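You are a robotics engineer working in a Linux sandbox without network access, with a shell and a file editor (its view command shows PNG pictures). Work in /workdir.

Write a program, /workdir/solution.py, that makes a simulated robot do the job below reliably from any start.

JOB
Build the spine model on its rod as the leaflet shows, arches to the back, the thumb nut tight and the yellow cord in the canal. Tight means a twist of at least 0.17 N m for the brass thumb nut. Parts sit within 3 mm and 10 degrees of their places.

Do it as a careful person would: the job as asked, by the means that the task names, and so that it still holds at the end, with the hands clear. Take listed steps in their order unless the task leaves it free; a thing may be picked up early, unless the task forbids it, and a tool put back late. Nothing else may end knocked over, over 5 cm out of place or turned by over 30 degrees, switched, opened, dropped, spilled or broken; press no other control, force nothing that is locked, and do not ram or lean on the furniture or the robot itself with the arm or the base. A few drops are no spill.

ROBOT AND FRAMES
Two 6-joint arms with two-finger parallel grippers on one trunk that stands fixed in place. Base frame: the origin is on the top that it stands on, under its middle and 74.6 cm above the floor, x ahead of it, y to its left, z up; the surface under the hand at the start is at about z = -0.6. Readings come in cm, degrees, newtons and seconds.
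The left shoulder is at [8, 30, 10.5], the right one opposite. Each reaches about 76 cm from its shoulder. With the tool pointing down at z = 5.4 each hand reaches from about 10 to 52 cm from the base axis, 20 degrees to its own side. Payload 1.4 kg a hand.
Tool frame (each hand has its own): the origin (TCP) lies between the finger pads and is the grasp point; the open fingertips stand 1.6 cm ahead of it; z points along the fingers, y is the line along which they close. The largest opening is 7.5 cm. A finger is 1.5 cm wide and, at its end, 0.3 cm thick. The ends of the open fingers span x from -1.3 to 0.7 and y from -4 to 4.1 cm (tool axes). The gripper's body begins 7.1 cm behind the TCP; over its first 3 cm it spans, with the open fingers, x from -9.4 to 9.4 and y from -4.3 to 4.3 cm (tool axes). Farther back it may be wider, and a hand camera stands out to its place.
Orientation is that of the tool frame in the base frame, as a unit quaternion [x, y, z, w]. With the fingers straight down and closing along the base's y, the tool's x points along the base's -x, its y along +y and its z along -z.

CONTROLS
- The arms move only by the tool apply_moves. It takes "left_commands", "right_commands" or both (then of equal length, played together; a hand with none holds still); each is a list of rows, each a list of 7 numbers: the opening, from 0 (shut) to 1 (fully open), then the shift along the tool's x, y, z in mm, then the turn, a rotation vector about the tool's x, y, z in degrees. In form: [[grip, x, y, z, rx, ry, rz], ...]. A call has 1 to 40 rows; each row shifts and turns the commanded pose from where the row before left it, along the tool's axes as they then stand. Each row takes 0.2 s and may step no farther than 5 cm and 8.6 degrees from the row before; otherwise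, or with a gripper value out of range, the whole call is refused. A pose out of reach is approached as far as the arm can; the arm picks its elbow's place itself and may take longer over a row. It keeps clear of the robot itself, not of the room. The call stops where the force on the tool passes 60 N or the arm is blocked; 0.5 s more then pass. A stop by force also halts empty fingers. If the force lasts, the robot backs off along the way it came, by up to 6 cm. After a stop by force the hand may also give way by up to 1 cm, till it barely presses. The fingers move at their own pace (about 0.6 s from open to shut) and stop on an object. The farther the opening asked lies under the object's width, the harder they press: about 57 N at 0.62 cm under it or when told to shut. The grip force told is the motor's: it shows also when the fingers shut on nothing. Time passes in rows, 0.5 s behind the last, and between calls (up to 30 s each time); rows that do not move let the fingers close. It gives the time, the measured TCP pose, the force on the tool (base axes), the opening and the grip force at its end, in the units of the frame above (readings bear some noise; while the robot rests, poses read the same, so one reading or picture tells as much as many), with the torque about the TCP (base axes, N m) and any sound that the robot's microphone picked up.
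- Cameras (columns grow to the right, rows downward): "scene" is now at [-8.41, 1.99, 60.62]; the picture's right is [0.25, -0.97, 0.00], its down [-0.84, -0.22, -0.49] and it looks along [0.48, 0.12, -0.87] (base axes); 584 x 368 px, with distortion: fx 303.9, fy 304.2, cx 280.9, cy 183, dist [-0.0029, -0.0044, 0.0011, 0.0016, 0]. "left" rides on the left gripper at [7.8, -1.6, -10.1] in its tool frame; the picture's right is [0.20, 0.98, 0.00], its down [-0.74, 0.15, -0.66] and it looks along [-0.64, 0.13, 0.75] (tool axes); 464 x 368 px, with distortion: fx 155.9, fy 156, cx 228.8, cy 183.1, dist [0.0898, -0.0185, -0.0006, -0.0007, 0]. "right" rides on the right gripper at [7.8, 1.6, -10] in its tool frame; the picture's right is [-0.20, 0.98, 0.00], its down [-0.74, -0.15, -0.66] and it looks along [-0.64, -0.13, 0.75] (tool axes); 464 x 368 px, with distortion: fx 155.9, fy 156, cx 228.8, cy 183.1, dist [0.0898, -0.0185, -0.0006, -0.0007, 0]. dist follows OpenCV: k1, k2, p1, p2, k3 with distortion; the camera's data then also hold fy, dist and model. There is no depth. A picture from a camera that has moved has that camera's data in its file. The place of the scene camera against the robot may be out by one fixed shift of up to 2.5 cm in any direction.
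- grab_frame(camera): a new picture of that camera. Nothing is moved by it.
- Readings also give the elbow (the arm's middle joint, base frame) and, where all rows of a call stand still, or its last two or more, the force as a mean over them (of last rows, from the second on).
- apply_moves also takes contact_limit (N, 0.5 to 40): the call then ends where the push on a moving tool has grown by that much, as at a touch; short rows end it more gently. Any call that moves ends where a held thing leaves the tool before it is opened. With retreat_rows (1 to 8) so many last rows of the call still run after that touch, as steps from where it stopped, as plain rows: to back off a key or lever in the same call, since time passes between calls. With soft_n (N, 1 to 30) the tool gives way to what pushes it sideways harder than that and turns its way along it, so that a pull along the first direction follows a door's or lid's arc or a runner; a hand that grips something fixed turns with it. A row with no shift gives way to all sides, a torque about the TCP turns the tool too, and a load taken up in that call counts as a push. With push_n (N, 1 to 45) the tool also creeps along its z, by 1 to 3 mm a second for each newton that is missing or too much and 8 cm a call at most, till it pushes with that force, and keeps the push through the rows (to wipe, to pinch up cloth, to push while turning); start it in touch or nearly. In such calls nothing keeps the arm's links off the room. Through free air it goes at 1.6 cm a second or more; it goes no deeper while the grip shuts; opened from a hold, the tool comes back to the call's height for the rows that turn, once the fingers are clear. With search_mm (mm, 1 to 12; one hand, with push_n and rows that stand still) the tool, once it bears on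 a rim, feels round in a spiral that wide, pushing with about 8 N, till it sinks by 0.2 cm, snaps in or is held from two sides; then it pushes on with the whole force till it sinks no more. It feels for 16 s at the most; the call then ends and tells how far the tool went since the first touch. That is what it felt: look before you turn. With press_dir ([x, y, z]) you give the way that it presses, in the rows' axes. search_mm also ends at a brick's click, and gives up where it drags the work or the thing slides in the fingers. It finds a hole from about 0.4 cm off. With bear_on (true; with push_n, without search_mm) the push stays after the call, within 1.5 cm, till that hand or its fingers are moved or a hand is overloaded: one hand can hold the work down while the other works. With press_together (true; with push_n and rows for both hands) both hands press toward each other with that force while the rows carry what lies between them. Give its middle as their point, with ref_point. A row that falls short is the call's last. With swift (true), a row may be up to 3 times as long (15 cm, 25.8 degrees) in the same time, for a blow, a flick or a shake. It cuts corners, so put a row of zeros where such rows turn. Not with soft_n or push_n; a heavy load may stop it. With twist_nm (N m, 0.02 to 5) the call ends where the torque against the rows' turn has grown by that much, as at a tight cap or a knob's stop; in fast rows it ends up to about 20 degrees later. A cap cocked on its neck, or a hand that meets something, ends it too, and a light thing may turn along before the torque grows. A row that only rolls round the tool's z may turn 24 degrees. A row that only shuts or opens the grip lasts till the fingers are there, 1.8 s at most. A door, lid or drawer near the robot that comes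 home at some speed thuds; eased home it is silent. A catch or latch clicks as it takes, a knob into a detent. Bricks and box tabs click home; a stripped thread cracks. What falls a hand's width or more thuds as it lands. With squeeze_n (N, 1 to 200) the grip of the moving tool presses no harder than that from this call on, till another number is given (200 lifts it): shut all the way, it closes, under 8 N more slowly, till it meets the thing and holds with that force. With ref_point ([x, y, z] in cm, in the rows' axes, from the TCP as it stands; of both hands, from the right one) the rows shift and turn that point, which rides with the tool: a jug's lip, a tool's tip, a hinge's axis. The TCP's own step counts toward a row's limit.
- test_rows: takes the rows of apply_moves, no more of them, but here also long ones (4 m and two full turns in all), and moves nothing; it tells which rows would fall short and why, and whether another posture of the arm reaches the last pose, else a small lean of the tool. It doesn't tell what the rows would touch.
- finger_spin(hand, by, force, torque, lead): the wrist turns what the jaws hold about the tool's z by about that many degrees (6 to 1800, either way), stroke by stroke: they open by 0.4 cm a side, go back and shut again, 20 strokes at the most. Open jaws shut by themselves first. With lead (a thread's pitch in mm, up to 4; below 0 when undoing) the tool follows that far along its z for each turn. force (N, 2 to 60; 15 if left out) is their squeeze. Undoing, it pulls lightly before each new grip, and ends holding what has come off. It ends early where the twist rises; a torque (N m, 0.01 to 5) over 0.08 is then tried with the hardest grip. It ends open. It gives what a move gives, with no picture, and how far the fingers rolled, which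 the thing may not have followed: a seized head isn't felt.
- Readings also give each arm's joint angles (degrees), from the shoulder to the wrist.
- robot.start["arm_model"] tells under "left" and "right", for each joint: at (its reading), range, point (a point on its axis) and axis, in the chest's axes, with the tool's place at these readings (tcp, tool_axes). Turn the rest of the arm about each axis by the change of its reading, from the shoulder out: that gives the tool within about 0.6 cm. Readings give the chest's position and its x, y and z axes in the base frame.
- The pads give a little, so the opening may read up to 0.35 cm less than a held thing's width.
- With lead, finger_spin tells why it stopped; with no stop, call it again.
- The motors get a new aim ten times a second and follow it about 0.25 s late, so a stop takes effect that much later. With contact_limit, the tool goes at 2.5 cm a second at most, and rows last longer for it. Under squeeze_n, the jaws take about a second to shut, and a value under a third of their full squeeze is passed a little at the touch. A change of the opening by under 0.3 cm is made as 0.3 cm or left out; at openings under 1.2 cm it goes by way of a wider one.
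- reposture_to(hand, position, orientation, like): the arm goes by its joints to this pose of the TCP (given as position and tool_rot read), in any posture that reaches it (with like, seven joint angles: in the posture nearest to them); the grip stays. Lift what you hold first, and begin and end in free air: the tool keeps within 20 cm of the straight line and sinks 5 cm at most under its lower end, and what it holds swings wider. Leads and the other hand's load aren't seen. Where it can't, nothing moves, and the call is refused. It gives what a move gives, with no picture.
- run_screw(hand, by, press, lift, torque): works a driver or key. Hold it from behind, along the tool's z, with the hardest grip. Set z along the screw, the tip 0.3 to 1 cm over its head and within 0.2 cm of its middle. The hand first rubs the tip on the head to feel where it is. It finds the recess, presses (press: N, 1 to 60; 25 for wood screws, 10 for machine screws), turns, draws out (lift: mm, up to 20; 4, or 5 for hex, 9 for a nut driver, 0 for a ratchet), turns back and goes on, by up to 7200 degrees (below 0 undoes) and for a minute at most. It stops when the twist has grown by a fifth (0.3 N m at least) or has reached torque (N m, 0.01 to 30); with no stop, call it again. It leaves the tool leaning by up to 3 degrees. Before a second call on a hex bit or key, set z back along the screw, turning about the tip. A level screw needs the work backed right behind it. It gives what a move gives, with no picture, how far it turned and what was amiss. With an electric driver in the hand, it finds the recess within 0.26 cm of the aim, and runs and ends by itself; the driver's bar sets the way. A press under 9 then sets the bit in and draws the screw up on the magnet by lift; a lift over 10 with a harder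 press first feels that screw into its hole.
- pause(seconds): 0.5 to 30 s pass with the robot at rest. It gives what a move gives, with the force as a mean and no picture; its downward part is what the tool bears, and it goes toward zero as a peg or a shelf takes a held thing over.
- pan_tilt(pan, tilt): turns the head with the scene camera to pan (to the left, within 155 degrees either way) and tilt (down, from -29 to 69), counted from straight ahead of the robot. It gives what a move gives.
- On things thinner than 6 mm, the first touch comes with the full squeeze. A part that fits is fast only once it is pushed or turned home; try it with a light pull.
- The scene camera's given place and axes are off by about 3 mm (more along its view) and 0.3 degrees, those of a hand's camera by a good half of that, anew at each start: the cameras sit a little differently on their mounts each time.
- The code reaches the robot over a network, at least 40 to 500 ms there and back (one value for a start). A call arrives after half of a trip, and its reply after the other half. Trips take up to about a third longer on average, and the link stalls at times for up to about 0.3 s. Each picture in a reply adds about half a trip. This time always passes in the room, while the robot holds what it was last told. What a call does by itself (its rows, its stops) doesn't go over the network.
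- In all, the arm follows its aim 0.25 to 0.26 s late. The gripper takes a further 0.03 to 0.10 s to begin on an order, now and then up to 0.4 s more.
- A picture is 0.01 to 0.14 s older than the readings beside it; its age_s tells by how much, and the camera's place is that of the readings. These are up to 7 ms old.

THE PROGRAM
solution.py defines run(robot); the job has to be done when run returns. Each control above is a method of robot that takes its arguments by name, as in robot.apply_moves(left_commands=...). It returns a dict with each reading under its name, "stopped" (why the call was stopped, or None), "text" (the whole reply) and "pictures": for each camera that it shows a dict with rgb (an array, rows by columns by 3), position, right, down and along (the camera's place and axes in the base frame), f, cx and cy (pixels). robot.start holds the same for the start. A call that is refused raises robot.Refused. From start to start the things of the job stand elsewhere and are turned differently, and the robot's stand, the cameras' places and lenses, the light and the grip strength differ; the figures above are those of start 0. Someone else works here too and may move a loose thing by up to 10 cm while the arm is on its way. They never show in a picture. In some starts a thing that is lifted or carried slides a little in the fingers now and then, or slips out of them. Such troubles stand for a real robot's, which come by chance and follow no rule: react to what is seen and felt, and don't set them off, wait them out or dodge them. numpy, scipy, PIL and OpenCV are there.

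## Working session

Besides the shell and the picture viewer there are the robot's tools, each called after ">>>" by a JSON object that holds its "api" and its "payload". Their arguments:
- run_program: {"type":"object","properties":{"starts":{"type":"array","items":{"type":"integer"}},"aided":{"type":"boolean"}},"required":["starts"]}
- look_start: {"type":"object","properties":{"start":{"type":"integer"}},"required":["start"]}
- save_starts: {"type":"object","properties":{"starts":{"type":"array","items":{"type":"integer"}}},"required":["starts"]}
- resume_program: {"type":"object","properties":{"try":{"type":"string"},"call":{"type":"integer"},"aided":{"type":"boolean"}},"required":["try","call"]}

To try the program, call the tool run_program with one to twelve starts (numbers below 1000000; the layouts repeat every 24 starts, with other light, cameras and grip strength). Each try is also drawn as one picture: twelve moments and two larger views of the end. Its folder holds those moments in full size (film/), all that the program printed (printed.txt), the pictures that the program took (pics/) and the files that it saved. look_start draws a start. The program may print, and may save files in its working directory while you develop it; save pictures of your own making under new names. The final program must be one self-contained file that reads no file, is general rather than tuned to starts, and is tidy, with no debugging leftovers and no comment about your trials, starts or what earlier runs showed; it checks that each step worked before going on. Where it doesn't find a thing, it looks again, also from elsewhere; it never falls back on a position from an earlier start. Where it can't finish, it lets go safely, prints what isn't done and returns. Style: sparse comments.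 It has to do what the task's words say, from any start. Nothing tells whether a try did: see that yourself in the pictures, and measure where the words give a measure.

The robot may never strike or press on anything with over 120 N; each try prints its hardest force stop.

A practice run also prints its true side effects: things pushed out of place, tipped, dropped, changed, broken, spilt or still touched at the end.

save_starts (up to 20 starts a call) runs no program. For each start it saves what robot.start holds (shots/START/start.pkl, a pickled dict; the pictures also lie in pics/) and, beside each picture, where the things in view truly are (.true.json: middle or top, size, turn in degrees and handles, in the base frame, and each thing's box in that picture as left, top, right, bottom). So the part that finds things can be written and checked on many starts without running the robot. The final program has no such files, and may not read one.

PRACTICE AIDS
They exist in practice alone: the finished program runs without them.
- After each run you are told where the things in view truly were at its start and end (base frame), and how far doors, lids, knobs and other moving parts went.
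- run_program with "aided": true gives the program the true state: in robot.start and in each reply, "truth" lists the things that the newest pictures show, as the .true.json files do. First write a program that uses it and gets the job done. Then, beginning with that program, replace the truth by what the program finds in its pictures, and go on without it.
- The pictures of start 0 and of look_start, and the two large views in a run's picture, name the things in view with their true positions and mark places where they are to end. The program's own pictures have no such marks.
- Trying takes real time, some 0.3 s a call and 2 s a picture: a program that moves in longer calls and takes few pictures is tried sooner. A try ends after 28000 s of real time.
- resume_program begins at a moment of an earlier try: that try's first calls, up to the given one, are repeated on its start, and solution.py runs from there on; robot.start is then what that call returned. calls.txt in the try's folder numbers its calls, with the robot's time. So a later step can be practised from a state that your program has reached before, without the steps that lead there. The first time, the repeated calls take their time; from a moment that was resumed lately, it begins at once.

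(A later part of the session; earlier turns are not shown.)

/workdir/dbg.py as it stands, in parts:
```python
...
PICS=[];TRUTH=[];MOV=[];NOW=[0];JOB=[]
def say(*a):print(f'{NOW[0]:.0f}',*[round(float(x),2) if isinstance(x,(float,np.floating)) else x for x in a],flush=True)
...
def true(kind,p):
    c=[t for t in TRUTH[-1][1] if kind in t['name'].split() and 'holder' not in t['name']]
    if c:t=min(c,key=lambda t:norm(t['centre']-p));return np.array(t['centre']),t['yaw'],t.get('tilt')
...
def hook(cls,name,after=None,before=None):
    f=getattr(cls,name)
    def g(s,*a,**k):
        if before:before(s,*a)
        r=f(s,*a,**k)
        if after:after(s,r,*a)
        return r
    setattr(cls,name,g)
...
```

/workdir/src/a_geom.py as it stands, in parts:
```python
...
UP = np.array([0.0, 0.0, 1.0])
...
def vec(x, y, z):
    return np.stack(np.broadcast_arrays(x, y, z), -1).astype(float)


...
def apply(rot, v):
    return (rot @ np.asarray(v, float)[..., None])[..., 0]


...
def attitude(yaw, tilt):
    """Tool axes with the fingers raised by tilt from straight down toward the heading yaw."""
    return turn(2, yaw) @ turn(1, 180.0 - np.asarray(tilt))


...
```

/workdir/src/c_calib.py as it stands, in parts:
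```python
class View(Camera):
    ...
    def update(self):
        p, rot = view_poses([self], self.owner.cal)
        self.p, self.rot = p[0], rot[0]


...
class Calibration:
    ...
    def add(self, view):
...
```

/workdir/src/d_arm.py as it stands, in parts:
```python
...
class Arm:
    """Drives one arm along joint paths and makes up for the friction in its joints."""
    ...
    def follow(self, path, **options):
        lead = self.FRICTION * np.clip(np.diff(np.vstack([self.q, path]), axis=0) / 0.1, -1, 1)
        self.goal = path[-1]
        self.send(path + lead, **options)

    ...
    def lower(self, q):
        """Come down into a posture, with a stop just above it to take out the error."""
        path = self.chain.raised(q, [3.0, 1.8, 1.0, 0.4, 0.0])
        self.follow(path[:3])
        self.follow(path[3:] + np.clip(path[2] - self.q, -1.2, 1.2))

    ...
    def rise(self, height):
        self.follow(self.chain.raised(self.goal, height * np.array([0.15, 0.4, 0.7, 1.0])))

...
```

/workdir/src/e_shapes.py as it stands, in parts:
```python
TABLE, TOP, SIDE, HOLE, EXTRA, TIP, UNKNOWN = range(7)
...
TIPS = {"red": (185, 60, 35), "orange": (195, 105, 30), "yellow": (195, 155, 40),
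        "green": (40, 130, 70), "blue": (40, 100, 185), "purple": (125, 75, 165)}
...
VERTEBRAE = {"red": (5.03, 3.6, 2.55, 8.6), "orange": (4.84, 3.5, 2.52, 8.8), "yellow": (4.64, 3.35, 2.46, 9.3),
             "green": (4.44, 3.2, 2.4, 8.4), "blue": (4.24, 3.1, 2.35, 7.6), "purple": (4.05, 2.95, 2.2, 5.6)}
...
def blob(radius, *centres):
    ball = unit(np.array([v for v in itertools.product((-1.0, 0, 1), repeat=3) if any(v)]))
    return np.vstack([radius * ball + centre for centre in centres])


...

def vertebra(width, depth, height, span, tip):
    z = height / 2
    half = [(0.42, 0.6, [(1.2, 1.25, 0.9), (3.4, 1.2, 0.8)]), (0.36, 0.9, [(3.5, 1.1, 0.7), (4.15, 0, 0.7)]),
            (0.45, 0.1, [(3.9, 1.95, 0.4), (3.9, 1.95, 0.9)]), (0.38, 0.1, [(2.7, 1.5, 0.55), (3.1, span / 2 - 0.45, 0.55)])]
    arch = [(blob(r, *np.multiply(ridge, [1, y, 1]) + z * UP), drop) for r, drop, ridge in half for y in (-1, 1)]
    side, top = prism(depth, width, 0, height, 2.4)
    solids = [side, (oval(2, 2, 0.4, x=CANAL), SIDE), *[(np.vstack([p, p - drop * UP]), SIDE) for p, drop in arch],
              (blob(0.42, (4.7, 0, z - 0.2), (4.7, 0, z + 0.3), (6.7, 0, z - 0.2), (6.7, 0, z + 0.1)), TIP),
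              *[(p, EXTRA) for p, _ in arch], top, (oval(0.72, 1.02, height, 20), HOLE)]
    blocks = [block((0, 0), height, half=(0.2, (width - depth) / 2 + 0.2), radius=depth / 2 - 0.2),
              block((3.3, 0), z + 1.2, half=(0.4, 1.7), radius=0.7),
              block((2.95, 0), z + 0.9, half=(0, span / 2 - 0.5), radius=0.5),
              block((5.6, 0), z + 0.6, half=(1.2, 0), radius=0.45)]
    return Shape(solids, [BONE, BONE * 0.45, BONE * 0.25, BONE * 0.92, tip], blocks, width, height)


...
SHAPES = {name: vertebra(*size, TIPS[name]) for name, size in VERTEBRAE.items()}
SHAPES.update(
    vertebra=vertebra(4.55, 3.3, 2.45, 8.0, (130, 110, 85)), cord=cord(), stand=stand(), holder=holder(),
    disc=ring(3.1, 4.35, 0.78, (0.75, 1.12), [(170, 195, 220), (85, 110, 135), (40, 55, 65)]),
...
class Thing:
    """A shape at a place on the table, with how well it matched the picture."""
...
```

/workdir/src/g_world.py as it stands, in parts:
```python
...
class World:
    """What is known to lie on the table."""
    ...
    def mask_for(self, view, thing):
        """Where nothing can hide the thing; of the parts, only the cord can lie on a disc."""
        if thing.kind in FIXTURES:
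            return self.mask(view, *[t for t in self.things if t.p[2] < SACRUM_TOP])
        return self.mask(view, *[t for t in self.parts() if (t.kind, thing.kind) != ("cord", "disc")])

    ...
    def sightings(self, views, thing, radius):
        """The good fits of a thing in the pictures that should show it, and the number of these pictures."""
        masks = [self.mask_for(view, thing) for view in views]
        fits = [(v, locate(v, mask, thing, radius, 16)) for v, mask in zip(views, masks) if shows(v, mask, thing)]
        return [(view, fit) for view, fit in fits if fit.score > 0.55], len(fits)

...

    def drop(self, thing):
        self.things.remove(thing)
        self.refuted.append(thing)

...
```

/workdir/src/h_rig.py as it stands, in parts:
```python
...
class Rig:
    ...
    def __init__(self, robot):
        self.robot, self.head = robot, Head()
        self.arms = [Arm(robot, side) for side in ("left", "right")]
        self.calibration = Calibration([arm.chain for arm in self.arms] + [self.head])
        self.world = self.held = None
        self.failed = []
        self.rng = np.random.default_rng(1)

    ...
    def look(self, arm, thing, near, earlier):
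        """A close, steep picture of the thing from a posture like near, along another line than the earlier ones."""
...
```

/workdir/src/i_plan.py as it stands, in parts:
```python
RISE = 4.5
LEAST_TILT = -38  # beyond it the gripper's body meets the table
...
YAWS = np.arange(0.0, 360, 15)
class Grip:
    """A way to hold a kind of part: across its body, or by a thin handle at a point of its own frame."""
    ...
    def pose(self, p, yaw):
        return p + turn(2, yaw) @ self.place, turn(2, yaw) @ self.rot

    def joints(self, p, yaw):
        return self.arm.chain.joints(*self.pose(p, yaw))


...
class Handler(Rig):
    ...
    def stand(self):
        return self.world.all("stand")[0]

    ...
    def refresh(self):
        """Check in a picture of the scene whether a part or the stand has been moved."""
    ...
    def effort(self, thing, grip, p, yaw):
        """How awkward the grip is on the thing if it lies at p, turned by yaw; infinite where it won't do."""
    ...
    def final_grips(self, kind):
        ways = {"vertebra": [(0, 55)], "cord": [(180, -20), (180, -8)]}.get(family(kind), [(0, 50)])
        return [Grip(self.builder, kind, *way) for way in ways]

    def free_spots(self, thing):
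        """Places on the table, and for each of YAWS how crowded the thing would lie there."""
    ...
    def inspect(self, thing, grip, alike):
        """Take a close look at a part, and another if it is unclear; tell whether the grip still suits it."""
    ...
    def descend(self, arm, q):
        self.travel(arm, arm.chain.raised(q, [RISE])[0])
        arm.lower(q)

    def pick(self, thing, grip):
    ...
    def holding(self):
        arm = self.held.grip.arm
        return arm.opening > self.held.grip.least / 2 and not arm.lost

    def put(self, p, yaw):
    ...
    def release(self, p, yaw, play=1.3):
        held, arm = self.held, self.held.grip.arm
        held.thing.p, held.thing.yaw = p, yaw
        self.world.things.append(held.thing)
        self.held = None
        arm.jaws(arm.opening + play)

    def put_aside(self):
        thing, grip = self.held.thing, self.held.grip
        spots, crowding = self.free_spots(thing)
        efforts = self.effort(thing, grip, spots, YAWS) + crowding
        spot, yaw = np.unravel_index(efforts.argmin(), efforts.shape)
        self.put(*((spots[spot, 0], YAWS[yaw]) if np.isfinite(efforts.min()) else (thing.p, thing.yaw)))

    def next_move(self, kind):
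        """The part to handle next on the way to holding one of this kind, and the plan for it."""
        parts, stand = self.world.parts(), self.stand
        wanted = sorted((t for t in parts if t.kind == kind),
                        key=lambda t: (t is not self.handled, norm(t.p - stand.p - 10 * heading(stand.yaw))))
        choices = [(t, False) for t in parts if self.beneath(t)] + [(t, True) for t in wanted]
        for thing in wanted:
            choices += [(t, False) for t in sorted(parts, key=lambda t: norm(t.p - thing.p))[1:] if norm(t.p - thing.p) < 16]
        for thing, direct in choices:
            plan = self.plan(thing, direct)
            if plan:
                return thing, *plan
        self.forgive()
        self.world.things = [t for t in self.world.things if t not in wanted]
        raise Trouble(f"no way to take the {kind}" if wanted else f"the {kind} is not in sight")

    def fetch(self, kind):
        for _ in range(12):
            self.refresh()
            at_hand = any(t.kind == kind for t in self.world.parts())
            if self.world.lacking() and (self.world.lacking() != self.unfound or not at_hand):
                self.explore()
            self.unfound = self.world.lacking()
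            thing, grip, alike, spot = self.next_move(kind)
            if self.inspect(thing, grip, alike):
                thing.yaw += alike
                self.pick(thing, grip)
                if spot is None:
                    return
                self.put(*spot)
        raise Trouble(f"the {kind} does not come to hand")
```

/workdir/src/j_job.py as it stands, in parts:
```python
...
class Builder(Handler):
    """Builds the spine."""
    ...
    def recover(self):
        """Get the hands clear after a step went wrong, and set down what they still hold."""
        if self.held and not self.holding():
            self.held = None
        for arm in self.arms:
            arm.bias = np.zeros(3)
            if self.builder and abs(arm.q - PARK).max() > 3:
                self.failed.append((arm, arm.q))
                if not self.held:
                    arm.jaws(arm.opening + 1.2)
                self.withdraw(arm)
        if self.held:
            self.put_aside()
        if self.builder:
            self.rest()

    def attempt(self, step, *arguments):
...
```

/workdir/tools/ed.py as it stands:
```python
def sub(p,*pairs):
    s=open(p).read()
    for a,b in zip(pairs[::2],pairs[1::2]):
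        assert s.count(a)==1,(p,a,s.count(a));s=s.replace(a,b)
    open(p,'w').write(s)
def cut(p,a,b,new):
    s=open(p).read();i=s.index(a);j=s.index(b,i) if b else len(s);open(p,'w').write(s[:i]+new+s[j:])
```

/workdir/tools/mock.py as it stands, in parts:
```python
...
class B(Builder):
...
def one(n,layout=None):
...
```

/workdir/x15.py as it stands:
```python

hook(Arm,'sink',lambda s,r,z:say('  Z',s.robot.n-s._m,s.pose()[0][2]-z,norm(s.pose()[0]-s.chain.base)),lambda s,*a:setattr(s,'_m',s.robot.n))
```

```bash
cd /workdir && export OMP_NUM_THREADS=1 && python3 - <<'E'
import sys;sys.path.insert(0,'tools')
from ed import *
sub('src/e_shapes.py','''def vertebra(width, depth, height, span, tip):
    z = height / 2
''','''def vertebra(width, depth, height, span, tip, inverted=False):
    z = height / 2
    knob, spine = (-0.55, z + 0.5) if inverted else (0.4, z)
''','[(3.9, 1.95, 0.4), (3.9, 1.95, 0.9)]), (0.38','[(3.9, 1.95, knob), (3.9, 1.95, knob + 0.5)]),\n            (0.38',
'(blob(0.42, (4.7, 0, z - 0.2), (4.7, 0, z + 0.3), (6.7, 0, z - 0.2), (6.7, 0, z + 0.1)), TIP)','(blob(0.42, (4.7, 0, -0.2), (4.7, 0, 0.3), (6.7, 0, -0.2), (6.7, 0, 0.1)) + spine * UP, TIP)',
'''SHAPES.update(
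    vertebra=''','''SHAPES.update({"inverted " + name: vertebra(*size, TIPS[name], True) for name, size in VERTEBRAE.items()})
SHAPES.update(
    vertebra=''')
sub('src/g_world.py','''    def drop(self, thing):
''','''    def upside_down(self, views, thing):
        """Whether a vertebra's knobs and tip stand at the heights that they have when it is inverted."""
        votes = 0
        for view, fit in self.sightings(views, thing, 1.5)[0]:
            for sign, kind in ((-1, thing.kind), (1, "inverted " + thing.kind)):
                guess = Thing(kind, fit.p, colours=fit.colours)
                votes += sign * match(view, self.mask_for(view, thing), guess, 0.5, [fit.yaw], 0.08).score
        return votes > 0.005

    def drop(self, thing):
''')
sub('src/h_rig.py','''        self.failed = []
        self.rng''','''        self.failed, self.fallen, self.inverted = [], set(), set()
        self.rng''')
sub('src/i_plan.py','''        return [Grip(self.builder, kind, *way) for way in ways]
''','''        return [Grip(self.builder, kind, *way) for way in ([(180, LEAST_TILT + 90)] if kind in self.inverted else ways)]
''','''            if self.inspect(thing, grip, alike):
                thing.yaw += alike
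                self.pick(thing, grip)
                if spot is None:
                    return
                self.put(*spot)
''','''            if not self.inspect(thing, grip, alike):
                continue
            if spot is None and thing.kind in self.fallen:
                self.check_face(thing)
                continue
            thing.yaw += alike
            self.pick(thing, grip)
            if spot:
                self.put(*spot)
            elif kind in self.inverted:
                self.turn_over()
            else:
                return
''','for _ in range(12):\n            self.refresh()','for _ in range(15):\n            self.refresh()')
cut('src/i_plan.py','    def put_aside(self):','    def next_move','''    def easiest_spot(self, *grips):
        thing = self.held.thing
        spots, crowding = self.free_spots(thing)
        if len(grips) > 1:
            crowding = crowding + np.roll(crowding, len(YAWS) // 2, 1)
        efforts = crowding + sum(self.effort(thing, grip, spots, YAWS) for grip in grips)
        spot, yaw = np.unravel_index(efforts.argmin(), efforts.shape)
        return (spots[spot, 0], YAWS[yaw]) if np.isfinite(efforts.min()) else (thing.p, thing.yaw)

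    def check_face(self, thing):
        """Look from several sides whether a fallen vertebra has landed upside down."""
        views = []
        for _ in range(3):
            views.append(self.look(self.builder, thing, self.builder.q, views))
        self.fallen.remove(thing.kind)
        self.inverted.discard(thing.kind)
        if self.world.upside_down(views, thing):
            self.inverted.add(thing.kind)

    def turn_over(self):
        """Stand the held vertebra on its front, grip it from the other side and lay it on its other face."""
        held, thing, arm = self.held, self.held.thing, self.builder
        p, yaw = self.easiest_spot(held.grip, Grip(arm, thing.kind, 180, LEAST_TILT))
        standing, lying = np.array(VERTEBRAE[thing.kind][1:3]) / 2

        def posture(z, tilt, middle):
            rot = attitude(yaw + 180, tilt)
            return arm.chain.joints(p + vec(0, 0, z) - apply(rot, middle), rot)

        self.fallen.add(thing.kind)
        self.descend(arm, posture(standing, LEAST_TILT, held.offset + held.axes[:, 2] * lying))
        self.release(p, yaw + 180)
        steps, middle = np.arange(21), arm.middle + (-0.1, 0, 1.3)
        tilts = np.interp(steps, (5, 14), (LEAST_TILT, held.grip.tilt))
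        away = np.interp(steps, (0, 5, 14, 18, 20), (0.7, 6, 6, 1, 0))
        arm.follow(posture(standing, tilts, middle + vec(0, 0, away)))
        arm.jaws(0, squeeze_n=45)
        arm.follow(posture(np.interp(steps, (0, 8), (standing, lying + RISE)), tilts[::-1], middle))
        arm.lower(posture(lying, LEAST_TILT, middle))
        arm.jaws(held.grip.opening)
        arm.rise(RISE)

''')
sub('src/j_job.py','''        if self.held and not self.holding():
            self.held = None
''','''        if self.held and not self.holding():
            self.fallen |= {self.held.thing.kind} & set(TIPS)
            self.held = None
''','self.put_aside()','self.put(*self.easiest_spot(self.held.grip))')
E
cat > x16.py <<'E'

_m0=match;VOT=[]
def match(v,m,g,r,y,c):
    f=_m0(v,m,g,r,y,c)
    if c==0.08:VOT.append(f.score)
    return f
hook(Handler,'check_face',lambda s,r,t:say('X face',t.kind,t.kind in s.inverted,(1000*np.diff(VOT)[::2]).round(),true(t.kind,t.p)),lambda s,t:VOT.clear())
hook(Handler,'turn_over',lambda s,r:say('X turned',s.robot.n),lambda s:say('X turning',s.robot.n))
_jaws=Arm.jaws
def jaws(s,*a,**k):
    import sys
    _jaws(s,*a,**k)
    if 'turn_over' in (sys._getframe(1).f_code.co_name,sys._getframe(2).f_code.co_name):s.view();say('X jaws',len(PICS)-1,s.opening,s.pose()[0],s.reply[s.side+'_ft_force'],true('vertebra',s.pose()[0]))
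Arm.jaws=jaws
def main(robot):
    j=Builder(robot);j.attempt(j.prepare)
    for kind in('blue',list(TIPS)[[0,1,2,3,5][int(j.stand.p[0]*1000)%5]]):
        j.inverted.add(kind)
        def go():j.fetch(kind);j.put(*j.easiest_spot(j.held.grip))
        j.attempt(go)
E
cat > /tmp/t.py <<'E'
import sys;sys.path.insert(0,'tools')
import mock;from mock import *
World.upside_down=lambda *a:False
_p=B.prepare
def prep(s):_p(s);s.inverted=set(TIPS)
B.prepare=prep
for n in map(int,sys.argv[1:]):one(n)
E
python3 /tmp/t.py 4 12 & python3 /tmp/t.py 14 22; wait; ./mk.sh dbg.py x15.py x16.py
```

```text
14 r 1619 781 46 rod5 diR-20*1. reR52 reL0 reL0. diR25. orR-20 orR52 orL25 orL0. diR0. yeL-20 yeR52 yeL25 yeL0.. grL0 grR52 grL25 grL0.. blL0 blR52 blL0 blL0.. puL0 puR52 puL0 puL0.. nuR48*2. rod5 coR25 coR-8 <<the cord's yellow knob does not show above the canal>>
4 l 1410 742 47 rod5 diL-20. reL0 reL52 reL0 reL-20.. orL-20 orL52 orL-20 orL-20. diR25. yeL0 yeL52 yeL-20 yeL-20. diL0. grL0 grL52 grL-20 grL-20.. blL36*6 blL52 blL-20 blL-20.. puL52 puL-20 puL-20... rod5 coR25 coL-8 <<the cord's yellow knob does not show above the canal>>
22 l 1455 738 43 rod5. reL0 reL52 reL-20 reL-20. diR0. orL52 orR0 orR0. diR0. yeL25 yeL52 yeL-20 yeL-20.. grL0*3 grL52 grL-20 grL-20. diL51*2. blL52 blL-20 blL-20. diR0. puL52 puL-20 puL-20... rod5 coR0 coL-8 <<the cord's yellow knob does not show above the canal>>
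12 l 1488 751 53 rod4. reL0 reL52 reR0 reR0. diL0. orL0 orL52 orR0 orR0. diL-30*3. yeL52 yeR0 yeR0. diR0. grL0 grL52 grL0 grL0.. blL25 blL52 blL0 blL0.. puL0 puL52 puL-20 puL-20... rod4 coR44*4 coL-8 <<the cord's yellow knob does not show above the canal>>
```

>>> {"api": "run_program", "payload": {"starts": [292,268,244,316,302,291], "aided": true}}

```text
start 292: the program ran to its end; ended at 2173 s after 627 calls; force stops 0; side effects: none; picture: runs/062_start292/film.png
truly, at the start (base frame, cm): spinal disc middle [28.6, 36.0, 0.3], turned 159.0 degrees; red tipped vertebra middle [37.0, 44.4, 1.2], turned -1.0 degrees; spinal disc middle [13.4, -0.6, 0.3], turned -51.0 degrees; orange tipped vertebra middle [13.2, 43.1, 1.2], turned 138.0 degrees; spinal disc middle [16.9, 8.3, 0.3], turned 167.0 degrees; yellow tipped vertebra middle [17.6, 70.7, 1.1], turned -9.0 degrees; spinal disc middle [49.8, 8.6, 0.3], turned 49.0 degrees; green tipped vertebra middle [16.7, 19.9, 1.1], turned 63.0 degrees; spinal disc middle [25.9, 6.0, 0.3], turned 42.0 degrees; blue tipped vertebra middle [57.3, 72.1, 1.1], turned -4.0 degrees; spinal disc middle [49.0, -1.5, 0.3], turned -176.0 degrees; purple tipped vertebra middle [15.9, 59.2, 1.0], turned 98.0 degrees; black collar middle [41.5, -4.0, 0.3], turned 30.0 degrees; spinal cord model middle [44.7, -0.7, 0.7], turned -148.0 degrees; brass thumb nut middle [37.9, 5.0, 0.6], turned -35.0 degrees; spine stand middle [35.7, 20.8, 13.5], turned -90.0 degrees
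truly, at the end (base frame, cm): spinal disc middle [28.6, 36.0, 0.3], turned 159.0 degrees; red tipped vertebra middle [37.0, 44.4, 1.2], turned -1.0 degrees; spinal disc middle [13.4, -0.6, 0.3], turned -51.0 degrees; orange tipped vertebra middle [25.7, 51.6, 1.2], turned -30.0 degrees; spinal disc middle [16.9, 8.3, 0.3], turned 167.0 degrees; spinal disc middle [49.8, 8.6, 0.3], turned 49.0 degrees; green tipped vertebra middle [16.7, 19.9, 1.1], turned 63.0 degrees; spinal disc middle [25.9, 6.0, 0.3], turned 42.0 degrees; blue tipped vertebra middle [24.3, -7.0, 4.3], turned -61.0 degrees; spinal disc middle [49.0, -1.5, 0.3], turned -176.0 degrees; purple tipped vertebra middle [15.9, 59.2, 1.0], turned 98.0 degrees; black collar middle [41.5, -4.0, 0.3], turned 30.0 degrees; spinal cord model middle [44.7, -0.7, 0.7], turned -148.0 degrees; brass thumb nut middle [37.9, 5.0, 0.6], turned -35.0 degrees; spine stand middle [35.7, 20.8, 13.5], turned -90.0 degrees; leaflet middle [56.1, 41.0, 13.2], turned -90.0 degrees

start 268: the program ran to its end; ended at 3735 s after 941 calls; force stops 0; side effects: none; picture: runs/062_start268/film.png
truly, at the start (base frame, cm): spinal disc middle [28.6, 36.0, 0.3], turned 159.0 degrees; red tipped vertebra middle [37.0, 44.4, 1.2], turned -1.0 degrees; spinal disc middle [13.4, -0.6, 0.3], turned -51.0 degrees; orange tipped vertebra middle [13.2, 43.1, 1.2], turned 138.0 degrees; spinal disc middle [16.9, 8.3, 0.3], turned 167.0 degrees; yellow tipped vertebra middle [17.6, 70.7, 1.1], turned -9.0 degrees; spinal disc middle [49.8, 8.6, 0.3], turned 49.0 degrees; green tipped vertebra middle [16.7, 19.9, 1.1], turned 63.0 degrees; spinal disc middle [25.9, 6.0, 0.3], turned 42.0 degrees; blue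 tipped vertebra middle [57.3, 72.1, 1.1], turned -4.0 degrees; spinal disc middle [49.0, -1.5, 0.3], turned -176.0 degrees; purple tipped vertebra middle [15.9, 59.2, 1.0], turned 98.0 degrees; black collar middle [41.4, -4.0, 0.3], turned 30.0 degrees; spinal cord model middle [44.1, -0.8, 0.7], turned -177.0 degrees; brass thumb nut middle [37.9, 5.0, 0.6], turned -35.0 degrees; spine stand middle [35.7, 20.8, 13.5], turned -90.0 degrees
truly, at the end (base frame, cm): spinal disc middle [28.6, 36.0, 0.3], turned 159.0 degrees; red tipped vertebra middle [31.3, 49.1, 4.4], turned -165.0 degrees; spinal disc middle [13.4, -0.6, 0.3], turned -51.0 degrees; orange tipped vertebra middle [13.2, 43.1, 1.2], turned 138.0 degrees; spinal disc middle [16.9, 8.3, 0.3], turned 167.0 degrees; yellow tipped vertebra middle [17.6, 70.7, 1.1], turned -9.0 degrees; spinal disc middle [49.8, 8.6, 0.3], turned 49.0 degrees; green tipped vertebra middle [16.7, 19.9, 1.1], turned 63.0 degrees; spinal disc middle [25.9, 6.0, 0.3], turned 42.0 degrees; blue tipped vertebra middle [23.7, 44.9, 4.3], turned 141.0 degrees; spinal disc middle [49.0, -1.5, 0.3], turned -176.0 degrees; purple tipped vertebra middle [15.9, 59.2, 1.0], turned 98.0 degrees; black collar middle [41.4, -4.0, 0.3], turned 30.0 degrees; spinal cord model middle [44.1, -0.8, 0.7], turned -177.0 degrees; brass thumb nut middle [37.9, 5.0, 0.6], turned -35.0 degrees; spine stand middle [35.7, 20.8, 13.5], turned -90.0 degrees

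start 244: the program ran to its end; ended at 2544 s after 723 calls; force stops 0; side effects: none; picture: runs/062_start244/film.png
truly, at the start (base frame, cm): spinal disc middle [28.6, 36.0, 0.3], turned 159.0 degrees; red tipped vertebra middle [37.0, 44.4, 1.2], turned -1.0 degrees; spinal disc middle [13.4, -0.6, 0.3], turned -51.0 degrees; orange tipped vertebra middle [13.2, 43.1, 1.2], turned 138.0 degrees; spinal disc middle [16.9, 8.3, 0.3], turned 167.0 degrees; yellow tipped vertebra middle [17.6, 70.7, 1.1], turned -9.0 degrees; spinal disc middle [49.8, 8.6, 0.3], turned 49.0 degrees; green tipped vertebra middle [16.7, 19.9, 1.1], turned 63.0 degrees; spinal disc middle [25.9, 6.0, 0.3], turned 42.0 degrees; blue tipped vertebra middle [57.3, 72.1, 1.1], turned -4.0 degrees; spinal disc middle [49.0, -1.5, 0.3], turned -176.0 degrees; purple tipped vertebra middle [15.9, 59.2, 1.0], turned 98.0 degrees; black collar middle [41.3, -4.0, 0.3], turned 30.0 degrees; spinal cord model middle [43.6, -0.8, 0.7], turned 176.0 degrees; brass thumb nut middle [37.9, 5.0, 0.6], turned -35.0 degrees; spine stand middle [35.7, 20.8, 13.5], turned -90.0 degrees
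truly, at the end (base frame, cm): spinal disc middle [28.6, 36.0, 0.3], turned 159.0 degrees; red tipped vertebra middle [37.0, 44.4, 1.2], turned -1.0 degrees; spinal disc middle [13.4, -0.6, 0.3], turned -51.0 degrees; orange tipped vertebra middle [13.2, 43.1, 1.2], turned 138.0 degrees; spinal disc middle [16.9, 8.3, 0.3], turned 167.0 degrees; yellow tipped vertebra middle [17.6, 70.7, 1.1], turned -9.0 degrees; spinal disc middle [49.8, 8.6, 0.3], turned 49.0 degrees; green tipped vertebra middle [23.7, 41.2, 4.3], turned 148.0 degrees; spinal disc middle [25.9, 6.0, 0.3], turned 42.0 degrees; blue tipped vertebra middle [60.4, 73.7, 1.1], turned -25.0 degrees; spinal disc middle [49.0, -1.5, 0.3], turned -176.0 degrees; purple tipped vertebra middle [15.9, 59.2, 1.0], turned 98.0 degrees; black collar middle [41.3, -4.0, 0.3], turned 30.0 degrees; spinal cord model middle [43.6, -0.8, 0.7], turned 176.0 degrees; brass thumb nut middle [37.9, 5.0, 0.6], turned -35.0 degrees; spine stand middle [35.7, 20.8, 13.5], turned -90.0 degrees

start 316: the program ran to its end; ended at 2166 s after 588 calls; force stops 0; side effects: none; picture: runs/062_start316/film.png
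truly, at the start (base frame, cm): spinal disc middle [28.6, 36.0, 0.3], turned 159.0 degrees; red tipped vertebra middle [37.0, 44.4, 1.2], turned -1.0 degrees; spinal disc middle [13.4, -0.6, 0.3], turned -51.0 degrees; orange tipped vertebra middle [13.2, 43.1, 1.2], turned 138.0 degrees; spinal disc middle [16.9, 8.3, 0.3], turned 167.0 degrees; yellow tipped vertebra middle [17.6, 70.7, 1.1], turned -9.0 degrees; spinal disc middle [49.8, 8.6, 0.3], turned 49.0 degrees; green tipped vertebra middle [16.7, 19.9, 1.1], turned 63.0 degrees; spinal disc middle [25.9, 6.0, 0.3], turned 42.0 degrees; blue tipped vertebra middle [57.3, 72.1, 1.1], turned -4.0 degrees; spinal disc middle [49.0, -1.5, 0.3], turned -176.0 degrees; purple tipped vertebra middle [15.9, 59.2, 1.0], turned 98.0 degrees; black collar middle [41.4, -4.0, 0.3], turned 30.0 degrees; spinal cord model middle [43.9, -0.7, 0.7], turned -179.0 degrees; brass thumb nut middle [37.9, 5.0, 0.6], turned -35.0 degrees; spine stand middle [35.7, 20.8, 13.5], turned -90.0 degrees
truly, at the end (base frame, cm): spinal disc middle [28.6, 36.0, 0.3], turned 159.0 degrees; red tipped vertebra middle [37.0, 44.4, 1.2], turned -1.0 degrees; spinal disc middle [13.4, -0.6, 0.3], turned -51.0 degrees; orange tipped vertebra middle [13.2, 43.1, 1.2], turned 138.0 degrees; spinal disc middle [16.9, 8.3, 0.3], turned 167.0 degrees; yellow tipped vertebra middle [17.6, 70.7, 1.1], turned -9.0 degrees; spinal disc middle [49.8, 8.6, 0.3], turned 49.0 degrees; green tipped vertebra middle [25.8, 44.5, 4.3], turned 134.0 degrees; spinal disc middle [25.9, 6.0, 0.3], turned 42.0 degrees; blue tipped vertebra middle [62.5, 74.6, 1.1], turned 19.0 degrees; spinal disc middle [49.0, -1.5, 0.3], turned -176.0 degrees; purple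 tipped vertebra middle [15.9, 59.2, 1.0], turned 98.0 degrees; black collar middle [41.4, -4.0, 0.3], turned 30.0 degrees; spinal cord model middle [43.9, -0.7, 0.7], turned -179.0 degrees; brass thumb nut middle [37.9, 5.0, 0.6], turned -35.0 degrees; spine stand middle [35.7, 20.8, 13.5], turned -90.0 degrees

start 302: the program ran to its end; ended at 2187 s after 566 calls; force stops 0; side effects: none; picture: runs/062_start302/film.png
truly, at the start (base frame, cm): spinal disc middle [46.5, -34.0, -0.3], turned 146.0 degrees; red tipped vertebra middle [14.6, -7.9, 0.6], turned 120.0 degrees; spinal disc middle [57.9, -26.3, -0.3], turned -103.0 degrees; orange tipped vertebra middle [21.1, -24.2, 0.6], turned -48.0 degrees; spinal disc middle [30.7, -40.5, -0.3], turned 131.0 degrees; yellow tipped vertebra middle [17.4, 20.8, 0.5], turned 17.0 degrees; spinal disc middle [53.1, -14.8, -0.3], turned -154.0 degrees; green tipped vertebra middle [43.7, 1.6, 0.5], turned -48.0 degrees; spinal disc middle [38.7, -34.9, -0.3], turned -105.0 degrees; blue tipped vertebra middle [34.4, 25.9, 0.5], turned -141.0 degrees; spinal disc middle [29.7, -56.9, -0.3], turned -6.0 degrees; purple tipped vertebra middle [30.3, 13.6, 0.4], turned -69.0 degrees; black collar middle [52.9, -30.1, -0.3], turned -11.0 degrees; spinal cord model middle [39.4, -48.6, 0.1], turned -152.0 degrees; spine stand middle [38.5, -17.7, 12.9], turned -83.0 degrees; leaflet middle [60.7, 11.4, 12.5], turned -83.0 degrees
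truly, at the end (base frame, cm): spinal disc middle [46.5, -34.0, -0.3], turned 146.0 degrees; red tipped vertebra middle [22.4, -1.3, 0.6], turned -32.0 degrees; spinal disc middle [57.9, -26.3, -0.3], turned -103.0 degrees; orange tipped vertebra middle [21.1, -24.2, 0.6], turned -48.0 degrees; yellow tipped vertebra middle [17.4, 20.8, 0.5], turned 17.0 degrees; spinal disc middle [53.1, -14.8, -0.3], turned -154.0 degrees; green tipped vertebra middle [43.7, 1.6, 0.5], turned -48.0 degrees; spinal disc middle [38.7, -34.9, -0.3], turned -105.0 degrees; spinal disc middle [29.7, -56.9, -0.3], turned -6.0 degrees; purple tipped vertebra middle [30.3, 13.6, 0.4], turned -69.0 degrees; black collar middle [52.9, -30.1, -0.3], turned -11.0 degrees; spinal cord model middle [39.4, -48.6, 0.1], turned -152.0 degrees; brass thumb nut middle [70.4, -50.6, 0.0], turned 95.0 degrees; spine stand middle [38.5, -17.7, 12.9], turned -83.0 degrees; leaflet middle [60.7, 11.4, 12.5], turned -83.0 degrees

start 291: the program ran to its end; ended at 2936 s after 825 calls; force stops 0; side effects: none; picture: runs/062_start291/film.png
truly, at the start (base frame, cm): spinal disc middle [24.0, -5.4, -0.4], turned 79.0 degrees; red tipped vertebra middle [28.6, 49.2, 0.5], turned -156.0 degrees; spinal disc middle [41.2, 0.1, -0.4], turned -82.0 degrees; orange tipped vertebra middle [20.3, 34.1, 0.5], turned 82.0 degrees; spinal disc middle [21.7, 2.0, -0.4], turned -174.0 degrees; yellow tipped vertebra middle [27.3, 63.2, 0.5], turned 158.0 degrees; spinal disc middle [21.2, 9.6, -0.4], turned 115.0 degrees; green tipped vertebra middle [11.3, 53.9, 0.4], turned 82.0 degrees; spinal disc middle [4.1, -11.9, -0.4], turned 71.0 degrees; blue tipped vertebra middle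 [42.4, 61.5, 0.4], turned -27.0 degrees; spinal disc middle [59.7, 13.0, -0.4], turned 44.0 degrees; purple tipped vertebra middle [34.9, 36.6, 0.3], turned -64.0 degrees; black collar middle [27.9, -17.0, -0.3], turned -121.0 degrees; spinal cord model middle [31.8, -11.0, 0.0], turned 105.0 degrees; brass thumb nut middle [53.1, -10.9, -0.1], turned 68.0 degrees; cord holder middle [44.3, -20.0, 3.1], turned -88.0 degrees
truly, at the end (base frame, cm): spinal disc middle [24.0, -5.4, -0.4], turned 79.0 degrees; red tipped vertebra middle [28.6, 49.2, 0.5], turned -156.0 degrees; spinal disc middle [41.2, 0.1, -0.4], turned -82.0 degrees; orange tipped vertebra middle [20.3, 34.1, 0.5], turned 82.0 degrees; spinal disc middle [21.7, 2.0, -0.4], turned -174.0 degrees; yellow tipped vertebra middle [27.3, 63.2, 0.5], turned 158.0 degrees; spinal disc middle [21.2, 9.6, -0.4], turned 115.0 degrees; green tipped vertebra middle [43.1, 49.6, 3.6], turned -177.0 degrees; spinal disc middle [4.1, -11.9, -0.4], turned 71.0 degrees; blue tipped vertebra middle [48.5, 52.3, 3.6], turned -150.0 degrees; spinal disc middle [59.7, 13.0, -0.4], turned 44.0 degrees; purple tipped vertebra middle [34.9, 36.6, 0.3], turned -64.0 degrees; black collar middle [27.9, -17.0, -0.3], turned -121.0 degrees; spinal cord model middle [31.8, -11.0, 0.0], turned 105.0 degrees; brass thumb nut middle [53.1, -10.9, -0.1], turned 68.0 degrees; leaflet middle [60.3, 43.5, 12.5], turned -89.0 degrees
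```

```bash
cd /workdir && ls runs | tail -8 && wc -l src/*.py
```

```text
061_start310
061_start326
062_start244
062_start268
062_start291
062_start292
062_start302
062_start316
  192 src/a_geom.py
  126 src/b_space.py
  144 src/c_calib.py
  143 src/d_arm.py
  144 src/e_shapes.py
  187 src/f_vision.py
  199 src/g_world.py
  215 src/h_rig.py
  320 src/i_plan.py
  295 src/j_job.py
 1965 total
```

```bash
cd /workdir && for s in 244 316 292 268; do echo == $s; grep -E 'blue|Trouble| Z ' runs/062_start$s/printed.txt | cut -c1-200 | head -50; done
```

```text
== 244
179  look 26 blue True [56.94 69.78] [0.6  0.23] 85.04 0.86 (array([57.3, 72.1,  1.1]), -4.0, 0)
187   Z 2 0.28 63.89
Trouble: the fingers missed the blue
209  look 28 blue False [58.07 71.25] [1.13 1.47] 80.21 0.86 (array([58.6, 73.4,  1.1]), -10.0, 0)
219  look 30 blue True [58.65 71.16] [ 0.58 -0.09] 80.97 0.86 (array([58.6, 73.4,  1.1]), -10.0, 0)
226   Z 2 0.28 65.98
Trouble: the fingers missed the blue
248  look 32 blue False [59.59 71.47] [0.94 0.31] 64.64 0.86 (array([60.4, 73.7,  1.1]), -25.0, 0)
Trouble: no way to take the blue
307  look 39 blue False [59.73 71.7 ] [0.82 0.05] 64.62 0.93 (array([60.4, 73.7,  1.1]), -25.0, 0)
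Trouble: no way to take the blue
367  look 46 blue False [59.73 71.5 ] [0.89 0.17] 64.74 0.92 (array([60.4, 73.7,  1.1]), -25.0, 0)
Trouble: no way to take the blue
430  look 54 blue False [59.7  71.85] [0.81 0.53] 64.74 0.9 (array([60.4, 73.7,  1.1]), -25.0, 0)
Trouble: no way to take the blue
487  look 61 blue False [59.59 71.68] [0.58 0.38] 64.64 0.89 (array([60.4, 73.7,  1.1]), -25.0, 0)
Trouble: no way to take the blue
548  look 69 blue False [59.74 71.75] [0.56 0.63] 64.72 0.9 (array([60.4, 73.7,  1.1]), -25.0, 0)
Trouble: no way to take the blue
626   Z 0 -0.1 18.97
651   Z 0 -0.08 29.01
Trouble: the left arm stopped: fell short
Trouble: the hand does not get down to the part
Trouble: the green is not in sight
Trouble: the green is not in sight
Trouble: the green is not in sight
Trouble: the green is not in sight
Trouble: the green is not in sight
Trouble: the green is not in sight
== 316
182  look 25 blue True [57.74 69.68] [1.13 0.16] 86.06 0.73 (array([57.3, 72.1,  1.1]), -4.0, 0)
188   Z 0 -0.09 63.8
Trouble: the fingers missed the blue
215  look 28 blue False [57.74 69.68] [0. 0.] 86.06 0.73 (array([61.6, 74.4,  1.1]), 28.0, 0)
273  look 34 blue False [63.42 72.51] [0.34 0.07] 117.39 0.87 (array([61.6, 74.4,  1.1]), 28.0, 0)
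283  look 36 blue True [63.41 72.52] [-0.01  0.01] 117.52 0.87 (array([61.6, 74.4,  1.1]), 28.0, 0)
Trouble: the hand does not get down to the part
313  look 38 blue False [63.95 72.64] [0.53 0.12] 108.81 0.87 (array([62.5, 74.6,  1.1]), 19.0, 0)
Trouble: no way to take the blue
Trouble: no way to take the blue
Trouble: no way to take the blue
478  look 57 blue False [63.88 72.58] [0.55 0.28] 108.75 0.86 (array([62.5, 74.6,  1.1]), 19.0, 0)
Trouble: no way to take the blue
540  look 65 blue False [64.07 72.55] [0.67 0.37] 108.87 0.85 (array([62.5, 74.6,  1.1]), 19.0, 0)
Trouble: no way to take the blue
Trouble: no way to take the blue
660   Z 0 0.04 19.0
688   Z 0 -0.01 29.12
Trouble: the left arm stopped: fell short
Trouble: the green is not in sight
Trouble: no way to take the green
Trouble: the green is not in sight
Trouble: the green is not in sight
Trouble: no way to take the green
Trouble: the green is not in sight
Trouble: the green is not in sight
== 292
173  look 25 blue True [56.63 69.3 ] [0.31 0.02] 84.8 0.87 (array([57.3, 72.1,  1.1]), -4.0, 0)
179   Z 0 -0.02 63.2
Trouble: the fingers missed the blue
201  look 27 blue False [58.25 70.63] [1.62 1.33] 95.01 0.87 (array([58.3, 73.3,  1.1]), 5.0, 0)
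212  look 29 blue True [58.6  70.93] [0.35 0.29] 95.61 0.87 (array([58.3, 73.3,  1.1]), 5.0, 0)
220   Z 2 -0.1 64.61
Trouble: the fingers missed the blue
247  look 32 blue False [58.6  70.93] [0. 0.] 95.61 0.87 (array([58. , 78.2,  1.1]), 138.0, 0)
263  look 34 blue True [59.82 80.62] [-0.08  0.4 ] -131.94 0.8 (array([58. , 78.2,  1.1]), 138.0, 0)
270   Z 1 0.06 68.12
272  pick blue left 201 48 open 0.76 off [ 0.    0.   -0.05]
292  look 36 blue True [24.01 -6.65] [-0.07  0.28] 122.02 0.91 (array([22.6, -4.2,  1.1]), 32.0, 0)
301   Z 0 0.05 40.83
304  pick blue left 180 52 open 4.24 off [-0.01  0.   -0.01]
Trouble: the left arm stopped: fell short
324   track blue [24. -7.] [24.22 -6.24] 0.09
335  look 40 blue False [24. -7.] [0. 0.] 210.0 0.91 (array([24.3, -7. ,  4.3]), -61.0, 90)
Trouble: the blue is not in sight
713  look 78 blue False [ 19.47 -35.35] [0. 0.] -91.75 0.58 (array([24.3, -7. ,  4.3]), -61.0, 90)
Trouble: the blue is not in sight
Trouble: no way to take the blue
Trouble: no way to take the blue
1483  look 152 blue False [ 17.98 -40.57] [0. 0.] -82.41 0.57 (array([24.3, -7. ,  4.3]), -61.0, 90)
1688  look 172 blue False [ 30.6  -36.77] [0. 0.] -74.46 0.56 (array([24.3, -7. ,  4.3]), -61.0, 90)
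Trouble: the blue is not in sight
1903   Z 0 -0.02 19.23
1925   Z 0 -0.04 26.9
Trouble: the left arm stopped: stopped in row 4 (left hand): the held thing left the tool; the commanded pose is now the measured one
2100   Z 0 0.03 27.16
2135   Z 0 0.05 27.41
2163   Z 0 0.06 22.01
== 268
235  look 31 blue True [57.37 69.35] [ 0.68 -0.16] 86.15 0.75 (array([57.3, 72.1,  1.1]), -4.0, 0)
243   Z 2 -0.01 63.5
Trouble: the fingers missed the blue
267  look 33 blue False [61.79 72.83] [4.42 3.48] 108.66 0.8 (array([60.6, 74.9,  1.1]), 18.0, 0)
277  look 35 blue True [61.6  72.47] [-0.19 -0.36] 108.21 0.84 (array([60.6, 74.9,  1.1]), 18.0, 0)
283   Z 0 -0.04 66.78
288  pick blue left -104 48 open 0.81 off [-0.17 -0.   -0.08]
305  look 37 blue True [27.03 51.12] [-0.45  2.17] 182.23 0.84 (array([24.6, 51. ,  1.1]), 92.0, 0)
313   Z 0 -0.03 30.23
316  pick blue left 180 52 open 4.24 off [-0.07  0.   -0.04]
Trouble: the left arm stopped: fell short
337   track blue [24.  45.5] [24.91 45.44] 0.48
350  look 41 blue False [24.  45.5] [0. 0.] 435.0 0.84 (array([23.7, 44.9,  4.3]), 141.0, 90)
561  look 61 blue False [ 28.57 -38.24] [0. 0.] -86.34 0.57 (array([23.7, 44.9,  4.3]), 141.0, 90)
772  look 81 blue False [ 15.33 -36.37] [0. 0.] -85.16 0.58 (array([23.7, 44.9,  4.3]), 141.0, 90)
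Trouble: the blue is not in sight
Trouble: the blue is not in sight
1385  look 137 blue False [ 20.27 -35.99] [0. 0.] -90.69 0.6 (array([23.7, 44.9,  4.3]), 141.0, 90)
Trouble: no way to take the blue
1805  look 175 blue False [ 24.06 -37.46] [0. 0.] -84.1 0.58 (array([23.7, 44.9,  4.3]), 141.0, 90)
Trouble: the blue is not in sight
Trouble: the blue is not in sight
Trouble: the blue is not in sight
2405   Z 0 -0.11 33.81
2433   Z 0 -0.06 34.34
Trouble: the left arm stopped: fell short
Trouble: the red is not in sight
Trouble: the red is not in sight
Trouble: the red is not in sight
Trouble: the red is not in sight
Trouble: the red is not in sight
Trouble: the red is not in sight
Trouble: no way to take the red
```

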